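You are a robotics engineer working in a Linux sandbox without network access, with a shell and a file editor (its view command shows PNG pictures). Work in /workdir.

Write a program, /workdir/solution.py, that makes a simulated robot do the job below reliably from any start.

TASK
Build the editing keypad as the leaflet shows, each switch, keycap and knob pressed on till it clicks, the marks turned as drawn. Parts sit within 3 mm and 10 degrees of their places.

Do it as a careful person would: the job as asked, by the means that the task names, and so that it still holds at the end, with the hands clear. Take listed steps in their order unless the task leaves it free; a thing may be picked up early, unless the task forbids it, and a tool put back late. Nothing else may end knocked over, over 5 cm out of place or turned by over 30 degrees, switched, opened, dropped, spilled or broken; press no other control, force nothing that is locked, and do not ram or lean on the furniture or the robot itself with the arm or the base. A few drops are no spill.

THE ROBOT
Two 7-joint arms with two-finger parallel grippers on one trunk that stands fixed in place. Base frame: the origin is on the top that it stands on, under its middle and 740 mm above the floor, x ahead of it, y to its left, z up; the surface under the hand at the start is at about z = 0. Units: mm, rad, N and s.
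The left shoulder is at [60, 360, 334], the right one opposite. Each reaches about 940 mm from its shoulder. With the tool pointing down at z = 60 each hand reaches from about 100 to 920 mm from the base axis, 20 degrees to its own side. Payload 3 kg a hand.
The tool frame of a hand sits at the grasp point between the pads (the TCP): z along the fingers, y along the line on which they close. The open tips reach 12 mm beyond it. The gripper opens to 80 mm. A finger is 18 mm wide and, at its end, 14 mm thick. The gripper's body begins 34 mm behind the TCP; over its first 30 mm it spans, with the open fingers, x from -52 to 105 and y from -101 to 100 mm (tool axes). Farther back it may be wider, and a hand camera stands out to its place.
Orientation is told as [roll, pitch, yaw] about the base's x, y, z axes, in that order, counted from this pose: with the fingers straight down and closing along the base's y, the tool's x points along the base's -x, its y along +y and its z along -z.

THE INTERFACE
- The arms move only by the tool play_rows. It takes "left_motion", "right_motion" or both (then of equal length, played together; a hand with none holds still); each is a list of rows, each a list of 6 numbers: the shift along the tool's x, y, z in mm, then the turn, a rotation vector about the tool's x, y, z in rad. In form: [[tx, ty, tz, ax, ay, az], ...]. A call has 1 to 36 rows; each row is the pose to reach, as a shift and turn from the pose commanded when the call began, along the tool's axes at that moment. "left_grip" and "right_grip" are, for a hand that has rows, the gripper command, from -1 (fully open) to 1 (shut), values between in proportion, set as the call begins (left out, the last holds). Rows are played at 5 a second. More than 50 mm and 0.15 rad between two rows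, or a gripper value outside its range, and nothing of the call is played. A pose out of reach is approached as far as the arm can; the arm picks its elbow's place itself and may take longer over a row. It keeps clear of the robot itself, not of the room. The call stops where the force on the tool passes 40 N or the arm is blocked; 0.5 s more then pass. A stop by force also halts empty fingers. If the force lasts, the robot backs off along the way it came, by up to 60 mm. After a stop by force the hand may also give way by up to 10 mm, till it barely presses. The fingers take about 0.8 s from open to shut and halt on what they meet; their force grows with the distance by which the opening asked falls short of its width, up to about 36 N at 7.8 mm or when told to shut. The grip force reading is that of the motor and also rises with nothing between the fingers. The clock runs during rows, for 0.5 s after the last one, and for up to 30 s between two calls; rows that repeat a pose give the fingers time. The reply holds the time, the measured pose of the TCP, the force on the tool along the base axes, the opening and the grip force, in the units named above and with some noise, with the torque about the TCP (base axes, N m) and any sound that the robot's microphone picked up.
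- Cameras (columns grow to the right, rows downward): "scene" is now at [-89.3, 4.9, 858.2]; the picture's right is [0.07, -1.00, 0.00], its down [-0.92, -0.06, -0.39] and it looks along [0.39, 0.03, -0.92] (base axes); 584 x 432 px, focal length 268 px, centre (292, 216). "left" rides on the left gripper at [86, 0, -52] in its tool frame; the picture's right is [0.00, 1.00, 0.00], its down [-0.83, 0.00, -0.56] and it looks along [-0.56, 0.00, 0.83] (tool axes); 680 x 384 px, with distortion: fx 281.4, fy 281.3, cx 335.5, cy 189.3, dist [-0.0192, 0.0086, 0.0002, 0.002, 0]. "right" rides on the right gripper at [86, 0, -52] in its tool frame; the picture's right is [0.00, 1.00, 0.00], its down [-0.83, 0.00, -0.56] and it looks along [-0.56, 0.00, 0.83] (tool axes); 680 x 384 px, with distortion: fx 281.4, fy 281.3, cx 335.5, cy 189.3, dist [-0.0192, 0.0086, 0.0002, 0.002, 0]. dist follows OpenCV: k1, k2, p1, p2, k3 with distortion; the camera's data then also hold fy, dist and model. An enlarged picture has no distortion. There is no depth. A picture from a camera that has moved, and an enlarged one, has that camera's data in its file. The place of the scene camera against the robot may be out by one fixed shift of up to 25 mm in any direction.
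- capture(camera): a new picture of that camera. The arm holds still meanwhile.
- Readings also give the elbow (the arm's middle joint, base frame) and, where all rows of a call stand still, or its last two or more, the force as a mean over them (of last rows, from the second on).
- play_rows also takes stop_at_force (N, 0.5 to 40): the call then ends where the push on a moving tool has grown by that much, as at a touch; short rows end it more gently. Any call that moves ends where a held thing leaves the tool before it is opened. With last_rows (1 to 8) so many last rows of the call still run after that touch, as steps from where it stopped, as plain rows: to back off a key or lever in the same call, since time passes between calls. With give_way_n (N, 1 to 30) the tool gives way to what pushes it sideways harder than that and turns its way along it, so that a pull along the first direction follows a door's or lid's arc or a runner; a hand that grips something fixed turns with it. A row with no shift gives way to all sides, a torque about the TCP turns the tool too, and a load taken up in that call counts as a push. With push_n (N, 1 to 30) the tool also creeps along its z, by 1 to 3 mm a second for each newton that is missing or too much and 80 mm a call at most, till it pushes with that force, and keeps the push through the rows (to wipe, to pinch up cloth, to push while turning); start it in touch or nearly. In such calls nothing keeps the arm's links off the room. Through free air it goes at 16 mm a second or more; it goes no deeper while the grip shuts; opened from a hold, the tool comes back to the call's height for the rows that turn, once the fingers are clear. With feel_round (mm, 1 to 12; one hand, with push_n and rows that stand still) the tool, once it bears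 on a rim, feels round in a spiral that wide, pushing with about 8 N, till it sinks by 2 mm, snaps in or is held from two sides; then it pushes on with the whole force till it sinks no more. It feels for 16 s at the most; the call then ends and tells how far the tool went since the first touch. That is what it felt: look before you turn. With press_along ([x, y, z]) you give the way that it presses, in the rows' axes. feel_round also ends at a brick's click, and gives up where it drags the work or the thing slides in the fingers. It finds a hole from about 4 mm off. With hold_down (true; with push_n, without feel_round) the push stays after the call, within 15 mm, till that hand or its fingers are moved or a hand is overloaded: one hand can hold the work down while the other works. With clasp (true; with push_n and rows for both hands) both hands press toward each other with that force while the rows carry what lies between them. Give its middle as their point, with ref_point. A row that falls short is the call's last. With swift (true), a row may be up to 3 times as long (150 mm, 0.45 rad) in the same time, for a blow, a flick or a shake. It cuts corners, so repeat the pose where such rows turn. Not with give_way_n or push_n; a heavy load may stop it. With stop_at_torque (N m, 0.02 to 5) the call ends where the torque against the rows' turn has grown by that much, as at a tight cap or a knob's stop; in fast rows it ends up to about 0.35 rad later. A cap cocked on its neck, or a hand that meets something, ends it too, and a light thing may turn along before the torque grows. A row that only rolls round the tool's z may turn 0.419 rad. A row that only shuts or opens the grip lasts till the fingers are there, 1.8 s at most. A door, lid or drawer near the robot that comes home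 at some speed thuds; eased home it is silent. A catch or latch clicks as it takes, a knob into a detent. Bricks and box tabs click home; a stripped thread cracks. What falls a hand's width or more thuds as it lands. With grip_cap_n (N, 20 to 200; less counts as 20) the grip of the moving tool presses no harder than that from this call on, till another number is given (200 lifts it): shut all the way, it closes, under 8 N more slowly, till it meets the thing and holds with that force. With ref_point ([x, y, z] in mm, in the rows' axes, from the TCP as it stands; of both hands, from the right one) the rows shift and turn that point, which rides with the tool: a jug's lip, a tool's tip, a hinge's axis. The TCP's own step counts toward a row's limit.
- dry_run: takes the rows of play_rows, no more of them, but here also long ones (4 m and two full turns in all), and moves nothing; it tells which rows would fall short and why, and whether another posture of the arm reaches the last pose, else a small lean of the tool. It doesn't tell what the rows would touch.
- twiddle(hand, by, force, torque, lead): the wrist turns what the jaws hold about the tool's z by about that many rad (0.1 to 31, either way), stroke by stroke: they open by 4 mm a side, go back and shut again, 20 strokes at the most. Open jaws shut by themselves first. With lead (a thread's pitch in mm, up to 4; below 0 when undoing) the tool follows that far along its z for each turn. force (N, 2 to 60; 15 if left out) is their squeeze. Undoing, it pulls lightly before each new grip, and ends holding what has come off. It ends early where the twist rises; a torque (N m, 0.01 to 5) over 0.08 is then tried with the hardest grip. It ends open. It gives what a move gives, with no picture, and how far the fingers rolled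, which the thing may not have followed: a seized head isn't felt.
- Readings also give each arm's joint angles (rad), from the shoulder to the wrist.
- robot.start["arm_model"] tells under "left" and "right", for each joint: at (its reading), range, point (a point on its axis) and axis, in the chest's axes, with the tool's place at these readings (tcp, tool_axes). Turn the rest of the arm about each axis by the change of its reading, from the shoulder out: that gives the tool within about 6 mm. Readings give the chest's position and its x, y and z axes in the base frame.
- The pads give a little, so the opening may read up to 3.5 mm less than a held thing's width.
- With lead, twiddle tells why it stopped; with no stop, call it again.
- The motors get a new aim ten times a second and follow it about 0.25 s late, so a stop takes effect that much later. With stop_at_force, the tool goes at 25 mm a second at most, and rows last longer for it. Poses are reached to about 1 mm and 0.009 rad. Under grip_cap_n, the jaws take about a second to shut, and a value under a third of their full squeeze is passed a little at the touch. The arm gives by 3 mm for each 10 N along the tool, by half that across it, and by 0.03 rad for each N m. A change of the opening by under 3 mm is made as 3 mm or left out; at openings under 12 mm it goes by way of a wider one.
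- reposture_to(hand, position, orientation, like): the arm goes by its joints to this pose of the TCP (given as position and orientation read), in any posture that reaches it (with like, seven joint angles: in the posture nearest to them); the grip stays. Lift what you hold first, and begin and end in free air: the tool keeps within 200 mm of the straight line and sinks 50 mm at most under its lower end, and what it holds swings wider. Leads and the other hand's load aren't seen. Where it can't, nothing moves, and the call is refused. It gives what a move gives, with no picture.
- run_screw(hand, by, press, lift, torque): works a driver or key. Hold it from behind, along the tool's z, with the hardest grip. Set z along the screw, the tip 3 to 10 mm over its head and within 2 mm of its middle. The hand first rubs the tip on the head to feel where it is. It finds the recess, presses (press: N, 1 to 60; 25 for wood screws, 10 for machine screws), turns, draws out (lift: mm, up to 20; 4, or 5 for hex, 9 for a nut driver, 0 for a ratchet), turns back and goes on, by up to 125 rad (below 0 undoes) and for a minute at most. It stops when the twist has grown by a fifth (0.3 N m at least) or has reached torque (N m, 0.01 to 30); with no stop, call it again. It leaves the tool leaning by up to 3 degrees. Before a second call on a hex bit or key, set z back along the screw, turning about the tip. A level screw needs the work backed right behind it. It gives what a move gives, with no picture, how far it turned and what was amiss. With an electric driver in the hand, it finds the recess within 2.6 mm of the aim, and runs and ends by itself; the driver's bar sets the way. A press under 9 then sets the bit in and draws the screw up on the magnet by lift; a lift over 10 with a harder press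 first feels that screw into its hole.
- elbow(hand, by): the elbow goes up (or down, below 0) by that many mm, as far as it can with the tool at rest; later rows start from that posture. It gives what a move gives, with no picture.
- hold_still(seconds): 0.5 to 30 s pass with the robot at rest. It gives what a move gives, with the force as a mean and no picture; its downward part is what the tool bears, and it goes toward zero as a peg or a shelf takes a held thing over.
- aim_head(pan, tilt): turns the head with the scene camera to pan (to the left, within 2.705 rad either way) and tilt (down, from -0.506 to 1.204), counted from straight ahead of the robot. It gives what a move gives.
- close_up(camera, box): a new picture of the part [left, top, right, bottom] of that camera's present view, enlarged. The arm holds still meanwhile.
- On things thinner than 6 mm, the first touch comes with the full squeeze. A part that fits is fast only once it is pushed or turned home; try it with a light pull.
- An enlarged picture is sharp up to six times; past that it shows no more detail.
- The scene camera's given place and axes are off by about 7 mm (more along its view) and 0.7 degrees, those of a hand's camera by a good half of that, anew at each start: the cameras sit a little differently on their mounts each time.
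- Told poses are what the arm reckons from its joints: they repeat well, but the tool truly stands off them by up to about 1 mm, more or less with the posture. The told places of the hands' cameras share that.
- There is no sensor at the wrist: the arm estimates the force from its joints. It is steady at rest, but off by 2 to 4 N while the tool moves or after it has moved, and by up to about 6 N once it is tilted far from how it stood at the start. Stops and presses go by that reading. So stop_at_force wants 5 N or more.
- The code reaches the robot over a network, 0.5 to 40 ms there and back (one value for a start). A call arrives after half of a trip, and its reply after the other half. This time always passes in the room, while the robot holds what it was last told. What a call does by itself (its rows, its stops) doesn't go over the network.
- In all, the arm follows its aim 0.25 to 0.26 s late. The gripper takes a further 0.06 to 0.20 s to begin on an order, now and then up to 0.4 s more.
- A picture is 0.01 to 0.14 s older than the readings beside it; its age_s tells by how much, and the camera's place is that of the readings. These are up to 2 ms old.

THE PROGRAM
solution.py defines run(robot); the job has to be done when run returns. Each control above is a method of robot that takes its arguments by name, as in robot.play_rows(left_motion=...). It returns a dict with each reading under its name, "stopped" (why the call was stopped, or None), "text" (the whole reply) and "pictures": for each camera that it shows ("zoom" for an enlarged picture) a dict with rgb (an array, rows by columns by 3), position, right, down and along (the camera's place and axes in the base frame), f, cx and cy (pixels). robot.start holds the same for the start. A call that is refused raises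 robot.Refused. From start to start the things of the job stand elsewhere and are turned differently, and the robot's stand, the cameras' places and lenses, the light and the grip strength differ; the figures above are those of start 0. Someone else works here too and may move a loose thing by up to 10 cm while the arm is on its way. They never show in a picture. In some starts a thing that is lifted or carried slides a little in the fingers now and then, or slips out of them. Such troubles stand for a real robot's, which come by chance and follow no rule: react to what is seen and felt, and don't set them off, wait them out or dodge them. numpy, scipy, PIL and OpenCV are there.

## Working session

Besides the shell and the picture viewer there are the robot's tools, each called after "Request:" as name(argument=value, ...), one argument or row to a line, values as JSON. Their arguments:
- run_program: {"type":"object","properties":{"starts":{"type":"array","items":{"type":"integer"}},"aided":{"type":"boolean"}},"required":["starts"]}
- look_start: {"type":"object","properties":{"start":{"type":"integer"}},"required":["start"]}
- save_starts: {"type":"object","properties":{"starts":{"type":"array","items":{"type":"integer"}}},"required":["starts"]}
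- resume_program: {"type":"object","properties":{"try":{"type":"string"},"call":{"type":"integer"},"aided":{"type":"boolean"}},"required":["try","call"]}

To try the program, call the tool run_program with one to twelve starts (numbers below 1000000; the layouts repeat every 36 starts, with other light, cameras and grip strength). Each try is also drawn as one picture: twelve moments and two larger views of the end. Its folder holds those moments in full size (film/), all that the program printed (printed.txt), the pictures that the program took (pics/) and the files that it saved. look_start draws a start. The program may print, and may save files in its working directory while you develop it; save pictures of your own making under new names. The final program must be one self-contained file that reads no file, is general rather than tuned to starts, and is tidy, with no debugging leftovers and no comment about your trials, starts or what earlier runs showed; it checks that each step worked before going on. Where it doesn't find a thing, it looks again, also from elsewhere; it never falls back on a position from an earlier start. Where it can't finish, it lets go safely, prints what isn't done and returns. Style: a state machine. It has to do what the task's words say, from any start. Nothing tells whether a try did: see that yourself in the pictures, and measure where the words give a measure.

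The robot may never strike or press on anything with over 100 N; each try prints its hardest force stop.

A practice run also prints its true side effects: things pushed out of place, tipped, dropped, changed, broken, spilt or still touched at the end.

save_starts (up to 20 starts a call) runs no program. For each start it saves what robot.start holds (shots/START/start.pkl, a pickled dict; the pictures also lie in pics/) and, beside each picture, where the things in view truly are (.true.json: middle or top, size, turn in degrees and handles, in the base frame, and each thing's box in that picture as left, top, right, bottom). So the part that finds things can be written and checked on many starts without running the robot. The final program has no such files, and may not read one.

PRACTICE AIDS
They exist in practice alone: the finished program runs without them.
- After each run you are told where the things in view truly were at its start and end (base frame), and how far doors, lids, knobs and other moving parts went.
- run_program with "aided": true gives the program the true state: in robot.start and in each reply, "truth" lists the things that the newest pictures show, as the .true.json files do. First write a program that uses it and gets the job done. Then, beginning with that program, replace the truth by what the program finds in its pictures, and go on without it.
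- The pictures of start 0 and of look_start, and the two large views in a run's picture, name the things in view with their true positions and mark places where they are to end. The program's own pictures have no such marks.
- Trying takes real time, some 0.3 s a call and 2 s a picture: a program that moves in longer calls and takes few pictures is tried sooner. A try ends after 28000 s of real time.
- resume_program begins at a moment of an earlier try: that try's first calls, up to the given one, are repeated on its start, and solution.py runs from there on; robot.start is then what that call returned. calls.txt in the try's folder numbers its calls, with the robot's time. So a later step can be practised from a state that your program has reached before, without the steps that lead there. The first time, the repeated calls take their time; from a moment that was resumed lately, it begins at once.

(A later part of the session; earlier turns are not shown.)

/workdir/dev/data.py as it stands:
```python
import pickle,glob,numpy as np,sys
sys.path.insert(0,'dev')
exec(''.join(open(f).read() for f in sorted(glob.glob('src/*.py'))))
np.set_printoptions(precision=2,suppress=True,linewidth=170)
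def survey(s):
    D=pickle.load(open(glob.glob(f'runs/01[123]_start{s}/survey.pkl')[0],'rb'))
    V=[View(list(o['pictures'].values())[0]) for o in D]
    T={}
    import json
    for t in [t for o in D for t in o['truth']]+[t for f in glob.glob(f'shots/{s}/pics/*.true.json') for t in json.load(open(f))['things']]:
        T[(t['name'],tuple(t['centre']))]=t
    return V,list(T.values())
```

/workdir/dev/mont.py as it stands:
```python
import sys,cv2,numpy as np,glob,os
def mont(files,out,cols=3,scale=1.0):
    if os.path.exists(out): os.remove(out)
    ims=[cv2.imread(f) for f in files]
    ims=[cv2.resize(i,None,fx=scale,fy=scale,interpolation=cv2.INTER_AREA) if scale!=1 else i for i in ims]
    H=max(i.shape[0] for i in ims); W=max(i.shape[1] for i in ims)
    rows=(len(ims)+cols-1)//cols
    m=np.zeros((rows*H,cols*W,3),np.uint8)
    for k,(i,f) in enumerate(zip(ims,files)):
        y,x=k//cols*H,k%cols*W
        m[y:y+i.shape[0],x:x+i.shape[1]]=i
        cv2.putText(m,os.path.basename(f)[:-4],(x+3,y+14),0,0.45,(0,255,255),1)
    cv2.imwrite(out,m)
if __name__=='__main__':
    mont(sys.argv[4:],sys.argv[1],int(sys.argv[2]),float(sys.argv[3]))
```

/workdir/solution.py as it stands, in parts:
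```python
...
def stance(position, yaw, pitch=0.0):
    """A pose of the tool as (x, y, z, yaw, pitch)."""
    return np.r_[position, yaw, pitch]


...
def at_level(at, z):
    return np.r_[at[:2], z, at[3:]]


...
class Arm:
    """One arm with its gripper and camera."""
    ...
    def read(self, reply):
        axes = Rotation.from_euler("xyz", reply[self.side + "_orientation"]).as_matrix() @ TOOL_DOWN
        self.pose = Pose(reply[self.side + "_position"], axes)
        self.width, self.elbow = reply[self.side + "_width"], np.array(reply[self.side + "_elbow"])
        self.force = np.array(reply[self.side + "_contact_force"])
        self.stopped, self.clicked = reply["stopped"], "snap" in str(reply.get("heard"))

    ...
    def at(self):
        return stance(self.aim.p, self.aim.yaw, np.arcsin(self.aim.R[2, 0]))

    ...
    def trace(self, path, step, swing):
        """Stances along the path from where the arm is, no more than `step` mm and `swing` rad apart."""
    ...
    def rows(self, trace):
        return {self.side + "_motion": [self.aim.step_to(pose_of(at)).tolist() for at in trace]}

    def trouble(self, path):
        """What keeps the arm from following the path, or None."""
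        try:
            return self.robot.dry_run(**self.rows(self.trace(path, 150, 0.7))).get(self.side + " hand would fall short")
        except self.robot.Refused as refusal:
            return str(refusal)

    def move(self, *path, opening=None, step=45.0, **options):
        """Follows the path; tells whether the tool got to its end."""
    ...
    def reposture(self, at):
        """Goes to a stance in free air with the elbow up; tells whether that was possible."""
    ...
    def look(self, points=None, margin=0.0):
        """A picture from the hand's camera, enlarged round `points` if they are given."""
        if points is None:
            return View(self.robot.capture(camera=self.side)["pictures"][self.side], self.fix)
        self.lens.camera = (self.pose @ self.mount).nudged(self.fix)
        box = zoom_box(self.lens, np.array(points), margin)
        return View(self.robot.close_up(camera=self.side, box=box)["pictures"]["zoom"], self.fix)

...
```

```bash
cd /workdir && sed -E 's/row [0-9, ]+\(row [0-9]+: //; s/[0-9.]+ (mm|rad|deg)/N \1/g' runs/014_start0/msgs.txt | cut -c1-230 | sort | uniq | head -24; python dev/mont.py /tmp/m2.png 3 0.85 $(ls runs/014_start0/pics/*.png | grep -v /000_ | grep -v scene)
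```

```text
joint 2, 4 at its end (1 is at the shoulder); short by N mm and N rad; another posture of the arm reaches the last pose)
joint 2, 4 at its end (1 is at the shoulder); short by N mm and N rad; no clear posture reaches the last pose from here)
joint 2, 4 at its end (1 is at the shoulder); short by N mm and N rad; no clear posture reaches the last pose from here; it does with the tool turned by [-0.122, -0.227, 0.0] rad about the base axes)
joint 2, 4 at its end (1 is at the shoulder); short by N mm and N rad; no clear posture reaches the last pose from here; it does with the tool turned by [-0.192, -0.175, -0.07] rad about the base axes)
joint 2, 4 at its end (1 is at the shoulder); short by N mm and N rad; no clear posture reaches the last pose from here; it does with the tool turned by [-0.192, -0.175, 0.07] rad about the base axes)
joint 2, 4 at its end (1 is at the shoulder); short by N mm and N rad; no clear posture reaches the last pose from here; it does with the tool turned by [-0.227, -0.14, 0.0] rad about the base axes)
joint 2, 4 at its end (1 is at the shoulder); short by N mm and N rad; no clear posture reaches the last pose from here; it does with the tool turned by [-0.349, -0.367, -0.122] rad about the base axes)
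joint 4 at its end (1 is at the shoulder); short by N mm and N rad; another posture of the arm reaches the last pose)
joint 4 at its end (1 is at the shoulder); short by N mm and N rad; no clear posture reaches the last pose from here)
joint 4 at its end (1 is at the shoulder); short by N mm and N rad; no clear posture reaches the last pose from here; it does with the tool turned by [-0.227, 0.122, 0.0] rad about the base axes)
joint 4 at its end (1 is at the shoulder); short by N mm and N rad; no clear posture reaches the last pose from here; it does with the tool turned by [-0.244, 0.052, 0.07] rad about the base axes)
joint 4 at its end (1 is at the shoulder); short by N mm and N rad; no clear posture reaches the last pose from here; it does with the tool turned by [-0.489, 0.0, -0.175] rad about the base axes)
joint 4 at its end (1 is at the shoulder); short by N mm and N rad; no clear posture reaches the last pose from here; it does with the tool turned by [0.0, 0.244, -0.087] rad about the base axes)
joint 4 at its end (1 is at the shoulder); short by N mm and N rad; no clear posture reaches the last pose from here; it does with the tool turned by [0.122, 0.209, -0.087] rad about the base axes)
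joint 7 at its end (1 is at the shoulder); short by N mm and N rad; another posture of the arm reaches the last pose)
joint 7 at its end (1 is at the shoulder); short by N mm and N rad; no clear posture reaches the last pose from here)
the arm is stretched; short by N mm and N rad; no clear posture reaches the last pose from here)
the arm would meet the other arm; short by N mm and N rad; another posture of the arm reaches the last pose)
the arm would meet the other arm; short by N mm and N rad; no clear posture reaches the last pose from here)
the arm would meet the other arm; short by N mm and N rad; no clear posture reaches the last pose from here; it does with the tool turned by [0.122, 0.489, 0.122] rad about the base axes)
the arm would meet the other arm; short by N mm and N rad; no clear posture reaches the last pose from here; it does with the tool turned by [0.349, 0.367, -0.122] rad about the base axes)
the arm would meet the robot's body; short by N mm and N rad; another posture of the arm reaches the last pose)
the arm would meet the robot's body; short by N mm and N rad; no clear posture reaches the last pose from here)
the arm would meet the robot's body; short by N mm and N rad; no clear posture reaches the last pose from here; it does with the tool turned by [-0.052, 0.244, -0.07] rad about the base axes)
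```

View /tmp/m2.png

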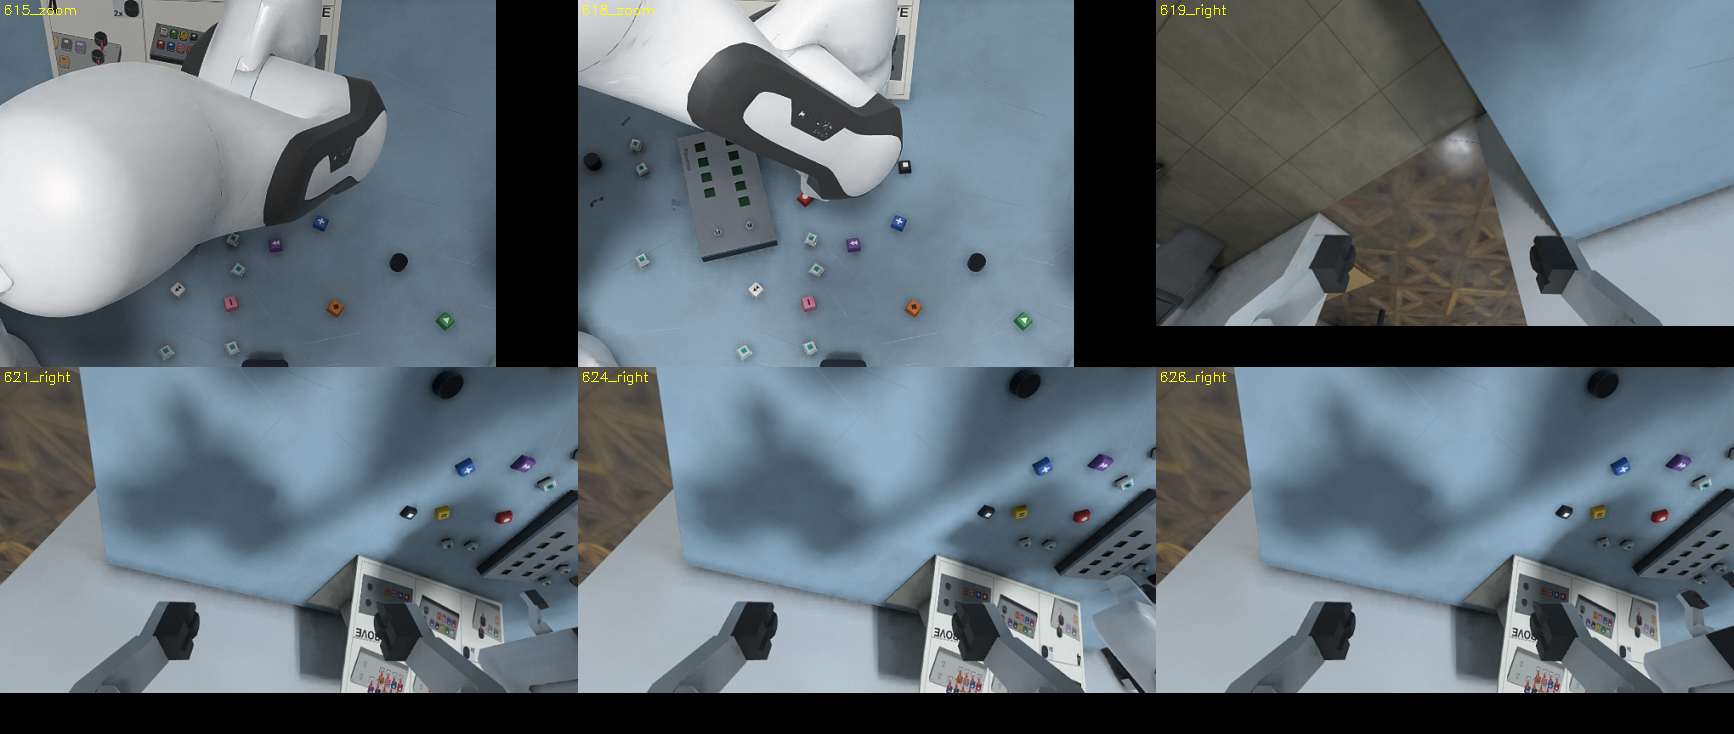

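```bash
cd /workdir && cat > /tmp/exp.py <<'E'


import re
def probe(a,base,phi,off,pitch,z=17):
    u=np.array([np.cos(phi),np.sin(phi)]); yaw=phi+np.pi+off
    s=stance((*(base+u*290),120),yaw,pitch); s2=stance((*(base+u*290),z),yaw,pitch); e=stance((*(base+u*50),z),yaw,pitch)
    tr=a.trace([s,s2],150,.7); n=len(tr)+1
    t=a.robot.dry_run(**a.rows(tr+[e])).get(a.side+' hand would fall short')
    m=re.search(r'\(row (\d+): ([^;]*); short by ([\d.]+) mm',t)
    why='b' if 'body' in m[2] else 'o' if 'other' in m[2] else 'j' if 'joint' in m[2] else 's'
    return f'{50+float(m[3]):4.0f}{why}' if int(m[1])==n else '   -'+why
def run(robot):
    L,R=Arm(robot,'left'),Arm(robot,'right')
    for a in (L,R):
        a.move(np.r_[400,a.at[1:]]); a.reposture(a.park)
    print(L.reposture(stance((250,800,420),1.1)),L.elbow)
    for a in (R,L):
        print(a.side,a.reposture(a.ready))
        for phi in (-90,-60,-30,0,20):
            for off,ps in ((0,(0,-.2,-.4,-.6,-.8)),(.5,(0,-.4)),(-.5,(0,-.4)),(np.pi,(0,.4,.7,1.0)),(1.57,(0,))):
                print(*[probe(a,L.shoulder,np.radians(phi),off,p) for p in ps],end=' | ')
            print(phi)
        if a is R:
            a.move(stance((330,-250,120),-1.57,-.6)); L.reposture(stance((330,100,170),-1.57,0)); L.move(stance((330,50,130),-1.57,.3))
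            for y,p in ((-1.57,0),(0,0),(-.7,0)):
                R.move(stance((330,-230,120),y,p),opening=30); L.look()
            R.move(stance((330,-230,120),0,0),opening=80); L.look()
            L.reposture(L.park); a.reposture(a.park)
E
cat src/*.py /tmp/exp.py > solution.py
```

```text
(no output)
```

Request:
run_program(
  starts=[0],
)

```text
start 0: the program ran to its end; ended at 41 s after 160 calls; force stops 0; side effects: none; picture: runs/015_start0/film.png
truly, at the start (base frame, mm): keypad case middle [335.0, 165.0, 19.0], turned -165.0 degrees; green keycap middle [151.0, -242.0, 5.0], turned -49.0 degrees; red keycap middle [329.0, 53.0, 5.0], turned 46.0 degrees; orange keycap middle [167.0, -96.0, 5.0], turned 144.0 degrees; knurled knob middle [382.0, 362.0, 9.0], turned -111.0 degrees; knurled knob middle [232.0, -184.0, 9.0], turned 130.0 degrees; leaflet middle [601.0, 106.0, 133.0], turned -92.0 degrees
truly, at the end (base frame, mm): keypad case middle [335.0, 165.0, 19.0], turned -165.0 degrees; key switch middle [264.0, 43.0, 8.0], turned -21.0 degrees; white keycap middle [189.0, 116.0, 5.0], turned -43.0 degrees; key switch middle [111.0, 41.0, 8.0], turned 113.0 degrees; green keycap middle [151.0, -242.0, 5.0], turned -49.0 degrees; key switch middle [219.0, 35.0, 8.0], turned 57.0 degrees; yellow keycap middle [361.0, -44.0, 5.0], turned 42.0 degrees; key switch middle [105.0, 127.0, 8.0], turned -56.0 degrees; black keycap middle [382.0, -91.0, 5.0], turned 94.0 degrees; purple keycap middle [258.0, -16.0, 5.0], turned 99.0 degrees; key switch middle [408.0, 19.0, 8.0], turned 49.0 degrees; red keycap middle [329.0, 53.0, 5.0], turned 46.0 degrees; blue keycap middle [292.0, -79.0, 5.0], turned 65.0 degrees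; pink keycap middle [172.0, 44.0, 5.0], turned -164.0 degrees; key switch middle [395.0, 63.0, 8.0], turned 3.0 degrees; orange keycap middle [167.0, -96.0, 5.0], turned 144.0 degrees
True [ 60.2 361.  660.9]
right True
 155b    -b    -b    -b    -b |    -b    -b |    -b    -b |    -b    -j    -b    -b |    -b | -90
 157b  148b  136b  122b  109b |  158b  140b |  158b  140b |  214b  179b  146b  116b |    -b | -60
 158o  147b  135b  123b  110b |  158o  140b |  158o  140b |  215b  179b  147b  116b |    -b | -30
   -o    -o    -o    -j    -o |    -o    -o |  157o  139b |  214b    -s    -s    -s |    -b | 0
   -o    -o    -o    -o    -o |    -o    -o |    -o    -s |    -o    -s    -s    -s |    -b | 20
left True
   -j    -j    -j    -j    -j |    -j    -j |    -j    -b |    -b    -b    -b    -b |    -b | -90
   -j    -j    -b    -b    -b |    -j    -b |    -j    -b |  215b  191j  147b  116b |  209b | -60
   -j    -b    -b    -b    -b |    -b    -b |    -b    -b |  213b  193j  146b  114b |  209b | -30
   -j    -b    -j    -j    -j |    -j  159j |  157b  151j |  211b  190j  143b  113b |    -j | 0
   -j  219j  175j  129j  104b |    -j  159j |  154b  148j |  209b  173b  141b  110b |    -j | 20
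```

```bash
cd /workdir && python dev/mont.py /tmp/m2.png 2 1 $(ls runs/015_start0/pics/*.png | grep -v /000_ | grep -v scene)
```

```text
(no output)
```

View /tmp/m2.png

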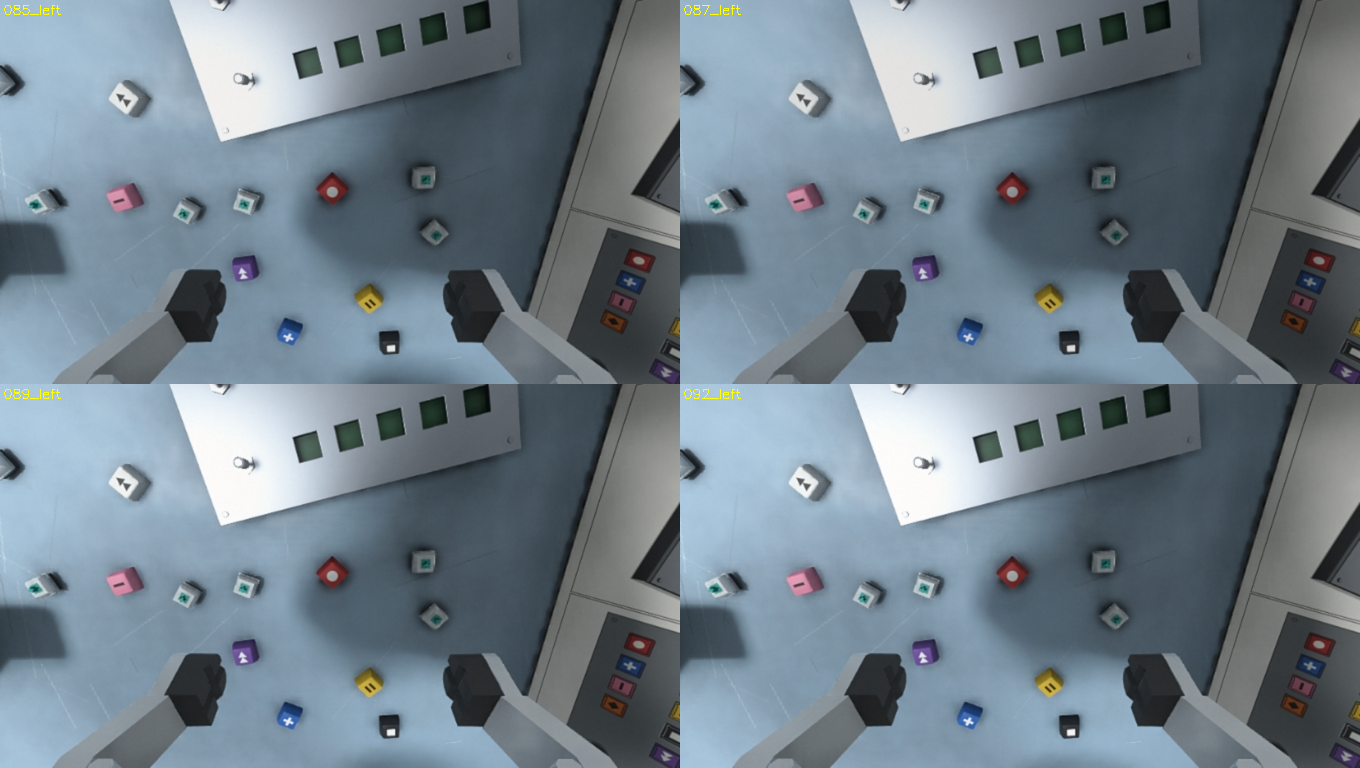

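```bash
cd /workdir && cat > /tmp/exp.py <<'E'


def run(robot):
    L,R=Arm(robot,'left'),Arm(robot,'right')
    for a in (L,R):
        a.move(np.r_[400,a.at[1:]]); a.reposture(a.park)
    R.reposture(stance((380,-200,150),0)); L.reposture(stance((380,130,260),-1.57,-.9))
    import pickle; out=[]
    for y,w in ((0,30),(0,80),(1.57,30),(-1.57,30)):
        R.move(stance((380,-200,150),y,0),stance((380,-200,150),y,0),opening=w); v=L.look([[380,-200,215]],95); out.append((v.image,v.camera.p,v.camera.R,v.focal,v.centre,R.pose.p,R.pose.R))
    pickle.dump(out,open('hand.pkl','wb'))
    L.reposture(L.park)
    P=np.array([430,-310.])
    for p in (-.7,-.55,-.4,.5,.7,.85,1.0):
        s=stance((*P,80),0,p); R.move(s,opening=30)
        R.move(at_level(s,5),step=4,stop_at_force=7); print(p,R.pose.p[2],R.stopped is not None,R.at[4].round(2),R.force); R.move(s)
E
cat src/*.py /tmp/exp.py > solution.py
cat > /tmp/a.py <<'E'
exec(open('dev/data.py').read())
for s in range(20):
    V,T=survey(s); o=[]
    for t in T:
        if t['name'] in('leaflet','keypad case'): continue
        p=np.array(t['centre'][:2]); d=[np.linalg.norm(p-b) for b in ((60,360),(60,-360),(0,0))]
        if min(d[:2])<165 or d[2]<140: o.append(f"{t['name'][:3]}{p.astype(int)}:{'LRM'[np.argmin(d)]}{min(d):.0f}")
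    print(s,*o)
E
python /tmp/a.py
```

```text
0 gre[ 151 -242]:R149 key[111  41]:M118
1 ora[ 206 -332]:R149 key[139 237]:L146
2 blu[147 280]:L118 key[220 326]:L164
3 yel[136 -15]:M137
4 key[160 297]:L118
5 pur[ 130 -224]:R153 knu[210 340]:L151 key[131 236]:L143 whi[ 178 -257]:R157
6 key[140 259]:L129
7 pur[ 62 125]:M140
8 knu[  59 -219]:R141 key[216 380]:L157 key[108 239]:L130
9 key[160 296]:L119 red[106  89]:M138
10 key[175 359]:L115
11 key[110 213]:L155 key[150 266]:L130
12 pin[  36 -117]:M122 ora[ 5 90]:M90 key[204 328]:L148
13 knu[106 -18]:M108 key[215 338]:L157 key[179 316]:L127 key[ 42 118]:M125
14 key[ 88 236]:L127
15 key[162 307]:L115 gre[109 -50]:M120 pin[ 171 -268]:R144 key[ 80 224]:L137
16 key[ 77 248]:L113
17 knu[185 330]:L129
18 key[196 367]:L136
19 key[168 303]:L122
```

Request:
run_program(
  starts=[0],
)

```text
start 0: the program ran to its end; ended at 76 s after 36 calls; force stops 1, the hardest at 40 N; side effects: none; picture: runs/016_start0/film.png
truly, at the start (base frame, mm): keypad case middle [335.0, 165.0, 19.0], turned -165.0 degrees; green keycap middle [151.0, -242.0, 5.0], turned -49.0 degrees; red keycap middle [329.0, 53.0, 5.0], turned 46.0 degrees; orange keycap middle [167.0, -96.0, 5.0], turned 144.0 degrees; knurled knob middle [382.0, 362.0, 9.0], turned -111.0 degrees; knurled knob middle [232.0, -184.0, 9.0], turned 130.0 degrees; leaflet middle [601.0, 106.0, 133.0], turned -92.0 degrees
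truly, at the end (base frame, mm): keypad case middle [335.0, 165.0, 19.0], turned -165.0 degrees; green keycap middle [151.0, -242.0, 5.0], turned -49.0 degrees; black keycap middle [382.0, -91.0, 5.0], turned 94.0 degrees; purple keycap middle [258.0, -16.0, 5.0], turned 99.0 degrees; red keycap middle [329.0, 53.0, 5.0], turned 46.0 degrees; blue keycap middle [292.0, -79.0, 5.0], turned 65.0 degrees; orange keycap middle [167.0, -96.0, 5.0], turned 144.0 degrees; knurled knob middle [382.0, 362.0, 9.0], turned -111.0 degrees; knurled knob middle [232.0, -184.0, 9.0], turned 130.0 degrees; leaflet middle [601.0, 106.0, 133.0], turned -92.0 degrees
-0.7 21.7 True -0.68 [-1.9  0.2 -0.3]
-0.55 15.1 True -0.55 [-0.9 -0.6 -0.2]
-0.4 14.8 True -0.4 [-1.8  0.  -0.1]
0.5 15.2 True 0.5 [-2.8  1.7  2.9]
0.7 15.2 True 0.7 [-1.4  1.5  2.9]
0.85 14.8 True 0.85 [-2.8  1.9  3.6]
1.0 19.5 True 1.0 [-2.8  2.5  3.6]
```

```bash
cd /workdir; ls; ls src runs; cat src/10_geometry.py src/20_kit.py
```

```text
dev
pics
runs
shots
solution.py
src
start0
runs:
002_start1
003_start0
004_start0
005_start0
006_start0
007_start0
008_start0
009_start0
010_start0
011_start0
011_start1
012_start10
012_start2
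012_start3
012_start4
012_start5
012_start6
012_start7
012_start8
012_start9
013_start11
013_start12
013_start13
013_start14
013_start15
013_start16
013_start17
013_start18
013_start19
014_start0
015_start0
016_start0

src:
10_geometry.py
20_kit.py
30_vision.py
40_finding.py
50_arms.py
import cv2
import numpy as np
from scipy import ndimage
from scipy.optimize import least_squares
from scipy.spatial import ConvexHull
from scipy.spatial.transform import Rotation

# ---------------------------------------------------------------- geometry

QUARTER = np.pi / 2
UP = np.array([0.0, 0.0, 1.0])


def wrap(angle, period=2 * np.pi):
    return (angle + period / 2) % period - period / 2


def turn(vector):
    return cv2.Rodrigues(np.asarray(vector, float))[0]


def turn_vector(matrix):
    return Rotation.from_matrix(matrix).as_rotvec()


class Pose:
    """A rigid placement: position p (mm) and axes R (as columns)."""

    def __init__(self, p=(0, 0, 0), R=None):
        self.p = np.array(p, float)
        self.R = np.eye(3) if R is None else R

    @staticmethod
    def flat(x, y, z, yaw=0.0):
        return Pose((x, y, z), turn((0, 0, yaw)))

    def __matmul__(self, other):
        return Pose(self.p + self.R @ other.p, self.R @ other.R)

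    def __call__(self, points):
        return np.asarray(points, float) @ self.R.T + self.p

    def inverse(self):
        return Pose(-self.R.T @ self.p, self.R.T)

    def moved(self, shift):
        return Pose(self.p + shift, self.R)

    def nudged(self, step):
        """Shifted and turned along its own axes by a six-vector."""
        return self @ Pose(step[:3], turn(step[3:6]))

    def step_to(self, other):
        relative = self.inverse() @ other
        return np.r_[relative.p, turn_vector(relative.R)]

    @property
    def yaw(self):
        return float(np.arctan2(-self.R[0, 1], self.R[1, 1]))

    @property
    def tilt(self):
        return float(np.arccos(min(1.0, abs(self.R[2, 2]))))


TOOL_DOWN = np.diag([-1.0, 1.0, -1.0])


def tool_pose(position, yaw, pitch=0.0):
    return Pose(position, turn((0, 0, yaw)) @ turn((0, pitch, 0)) @ TOOL_DOWN)


def rectangle(x0, x1, y0, y1):
    return np.array([(x0, y0), (x1, y0), (x1, y1), (x0, y1)], float)


def square(half):
    return rectangle(-half, half, -half, half)


def disc(radius, sides=24):
    angles = np.arange(sides) * 2 * np.pi / sides
    return radius * np.stack([np.cos(angles), np.sin(angles)], 1)


def rounded(half, radius):
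    corner = [half - radius + radius * np.array([np.cos(a), np.sin(a)]) for a in (0, QUARTER / 2, QUARTER)]
    return np.vstack([np.array(corner) @ turn((0, 0, k * QUARTER))[:2, :2].T for k in range(4)])


def at_height(outline, z):
    return np.c_[outline, np.full(len(outline), z)]


class Solid:
    """The convex body spanned by level outlines, given as (outline, height) pairs."""

    def __init__(self, *levels):
        self.points = np.vstack([at_height(outline, z) for outline, z in levels])
        self.planes = np.unique(ConvexHull(self.points).equations.round(6), axis=0)

    def hides(self, eye, points, grow=-0.08):
        start = self.planes[:, :3] @ eye + self.planes[:, 3] - grow
        rate = (points - eye) @ self.planes[:, :3].T
        crossing = -start / np.where(np.abs(rate) < 1e-9, 1e-9, rate)
        enter = np.where(rate < 0, crossing, -np.inf).max(1)
        leave = np.where(rate >= 0, crossing, np.inf).min(1)
        return (enter < leave) & (enter < 1) & (leave > 0)


# ---------------------------------------------------------------- the kit

DARKER, LIGHTER, TEALER, ANY = np.full(3, -0.58), np.full(3, 0.58), np.array([-0.95, -0.2, -0.2]), np.zeros(3)


class Shape:
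    """What a camera sees of a thing: convex solids; flat marks, each a counter-clockwise outline with
    the way the colour changes on entering it; and covers, solids that only hide what lies behind them."""

    def __init__(self, solids=(), marks=(), covers=(), spacing=0.5):
        self.solids, self.marks, self.covers, self.spacing = list(solids), list(marks), list(covers), spacing


class Kind:
    """A kind of part: its shape, the turn after which it looks the same, and the colours of body and mark."""

    def __init__(self, name, group, shape, period, colours):
        self.name, self.group, self.shape, self.period = name, group, shape, period
        self.colours = np.array(colours, float)
        self.face, self.top, self.width, self.tips = SIZES[group]


# Heights over the underside of a part's marked face and its top, its width, and where the finger tips hold it.
SIZES = {"switch": (12.0, 15.7, 15.7, 7.8), "keycap": (10.5, 10.5, 18.0, 2.0), "knob": (17.8, 17.8, 22.6, 4.0)}
WHITE, INK = (255, 255, 255), (45, 43, 43)


def keycap(name, colours, quarters, *marks):
    body = Solid((rounded(9, 1.2), 0), (rounded(9, 1.2), 3), (rounded(7.5, 1.9), 9.9), (rounded(6.8, 1.4), 10.5))
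    contrast = LIGHTER if colours[1] is WHITE else DARKER
    shape = Shape([body], [(at_height(np.array(mark, float), 10.5), contrast) for mark in marks])
    return Kind(name + " keycap", "keycap", shape, quarters * QUARTER, colours)


ARROWS = [np.array([(x, -3.27), (x + 5, 0), (x, 3.27)]) for x in (-5, 0)]
PLUS = [np.array([(4.45, -1.14), (4.45, 1.14), (1.14, 1.14)]) @ turn((0, 0, k * QUARTER))[:2, :2].T for k in range(4)]
# The keycaps in the leaflet's order, with their marks as drawn when the shafts are on the right.
KEYCAPS = [
    keycap("white", ((226, 228, 227), INK), 4, *[-arrow for arrow in ARROWS]),
    keycap("green", ((76, 148, 91), WHITE), 4, [(-3.2, -4.3), (4.5, 0), (-3.2, 4.3)]),
    keycap("yellow", ((231, 197, 72), INK), 2, rectangle(1, 3.4, -3.9, 3.9), rectangle(-3.4, -1, -3.9, 3.9)),
    keycap("black", ((52, 54, 56), WHITE), 1, square(3.47)),
    keycap("purple", ((116, 86, 157), WHITE), 4, *ARROWS),
    keycap("red", ((180, 62, 60), WHITE), 1, disc(3.97)),
    keycap("blue", ((60, 108, 183), WHITE), 1, np.vstack(PLUS)),
    keycap("pink", ((229, 150, 174), INK), 2, rectangle(-4.45, 4.45, -1.14, 1.14)),
    keycap("orange", ((218, 126, 61), INK), 1, disc(4.5, 4)),
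]
SWITCH = Kind("switch", "switch", Shape(
    [Solid((rounded(6.3, 0.4), 0), (rounded(6.95, 0.5), 0.7), (rounded(6.95, 0.5), 5.2)),
     Solid((rounded(7.85, 0.7), 5.2), (rounded(7.85, 0.7), 6.2)),
     Solid((rounded(7.3, 0.7), 6.2), (rounded(7.1, 0.7), 10.3), (rounded(5.93, 0.7), 11.9)),
     Solid((rectangle(-2.06, 2.06, -0.65, 0.65), 11.9), (rectangle(-2.06, 2.06, -0.65, 0.65), 15.6)),
     Solid((rectangle(-0.65, 0.65, -2.06, 2.06), 11.9), (rectangle(-0.65, 0.65, -2.06, 2.06), 15.6))],
    [(at_height(square(3.47), 12.0), TEALER)]), QUARTER, ((190, 200, 201), (40, 135, 128)))
KNOB = Kind("knob", "knob", Shape(
    [Solid((disc(10.4), 0), (disc(11.2), 1), (disc(11.4), 15.5), (disc(11), 16.7), (disc(10.05), 17.8))]),
    None, ((45, 47, 52), (45, 47, 52)))
KINDS = [SWITCH, KNOB] + KEYCAPS

# The case's frame lies on the table under its middle, x toward the shafts, y toward the longer row.
CASE_HALF = np.array([94.8, 52.4])
PLATE_Z, SHAFT_Z = 24.0, 38.0
SOCKETS = np.array([(-71.75 + 25 * i, y) for y, count in ((21, 5), (-23, 4)) for i in range(count)], float)
SHAFTS = np.array([(67.25, 21), (67.25, -23)])
SOCKET_HALF = 7.13



class Slot:
    """The place of one part on the case. `rim` and `seat` are the heights of the part's underside
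    when it first meets what it goes on, and when it has clicked home."""

    def __init__(self, name, kind, spot, rim, seat):
        self.name, self.kind, self.rim, self.home = name, kind, rim, Pose((*spot, seat))
        half = kind.width / 2 - 0.3
        self.cover = Solid((square(half) + spot, PLATE_Z), (square(half - 1.5) + spot, seat + kind.face - 0.6))
        self.filled = False


def make_slots():
    """The leaflet's steps: all switches, then all keycaps, then the knobs."""
    return ([Slot(f"switch {i + 1}", SWITCH, spot, PLATE_Z, 18.8) for i, spot in enumerate(SOCKETS)]
            + [Slot(kind.name, kind, spot, 34.4, 30.4) for kind, spot in zip(KEYCAPS, SOCKETS)]
            + [Slot(f"knob {i + 1}", KNOB, spot, SHAFT_Z, 27.0) for i, spot in enumerate(SHAFTS)])


def case_shape(slots):
    """The case with the parts that are on it so far."""
    marks = [(at_height(rectangle(-CASE_HALF[0], CASE_HALF[0], -CASE_HALF[1], CASE_HALF[1]), PLATE_Z), ANY)]
    for spot, switch, cap in zip(SOCKETS, slots, slots[len(SOCKETS):]):
        top = cap if cap.filled else switch
        if top.filled:
            marks += [(top.home(outline), contrast) for outline, contrast in top.kind.shape.marks]
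        else:
            marks.append((at_height(square(SOCKET_HALF) + spot, PLATE_Z), DARKER))
    return Shape([], marks, [slot.cover for slot in slots if slot.filled], spacing=1.2)


# The leaflet's frame lies on the table at the middle of its foot, x toward its back.
LEAFLET_HALF, LEAFLET_DEPTH, LEAFLET_HEIGHT = 210.0, 192.0, 265.0
LEAFLET = Shape([], [(np.array([(0, LEAFLET_HALF, 0), (0, -LEAFLET_HALF, 0), (LEAFLET_DEPTH, -LEAFLET_HALF, LEAFLET_HEIGHT),
                                (LEAFLET_DEPTH, LEAFLET_HALF, LEAFLET_HEIGHT)]), LIGHTER)], spacing=8.0)
```

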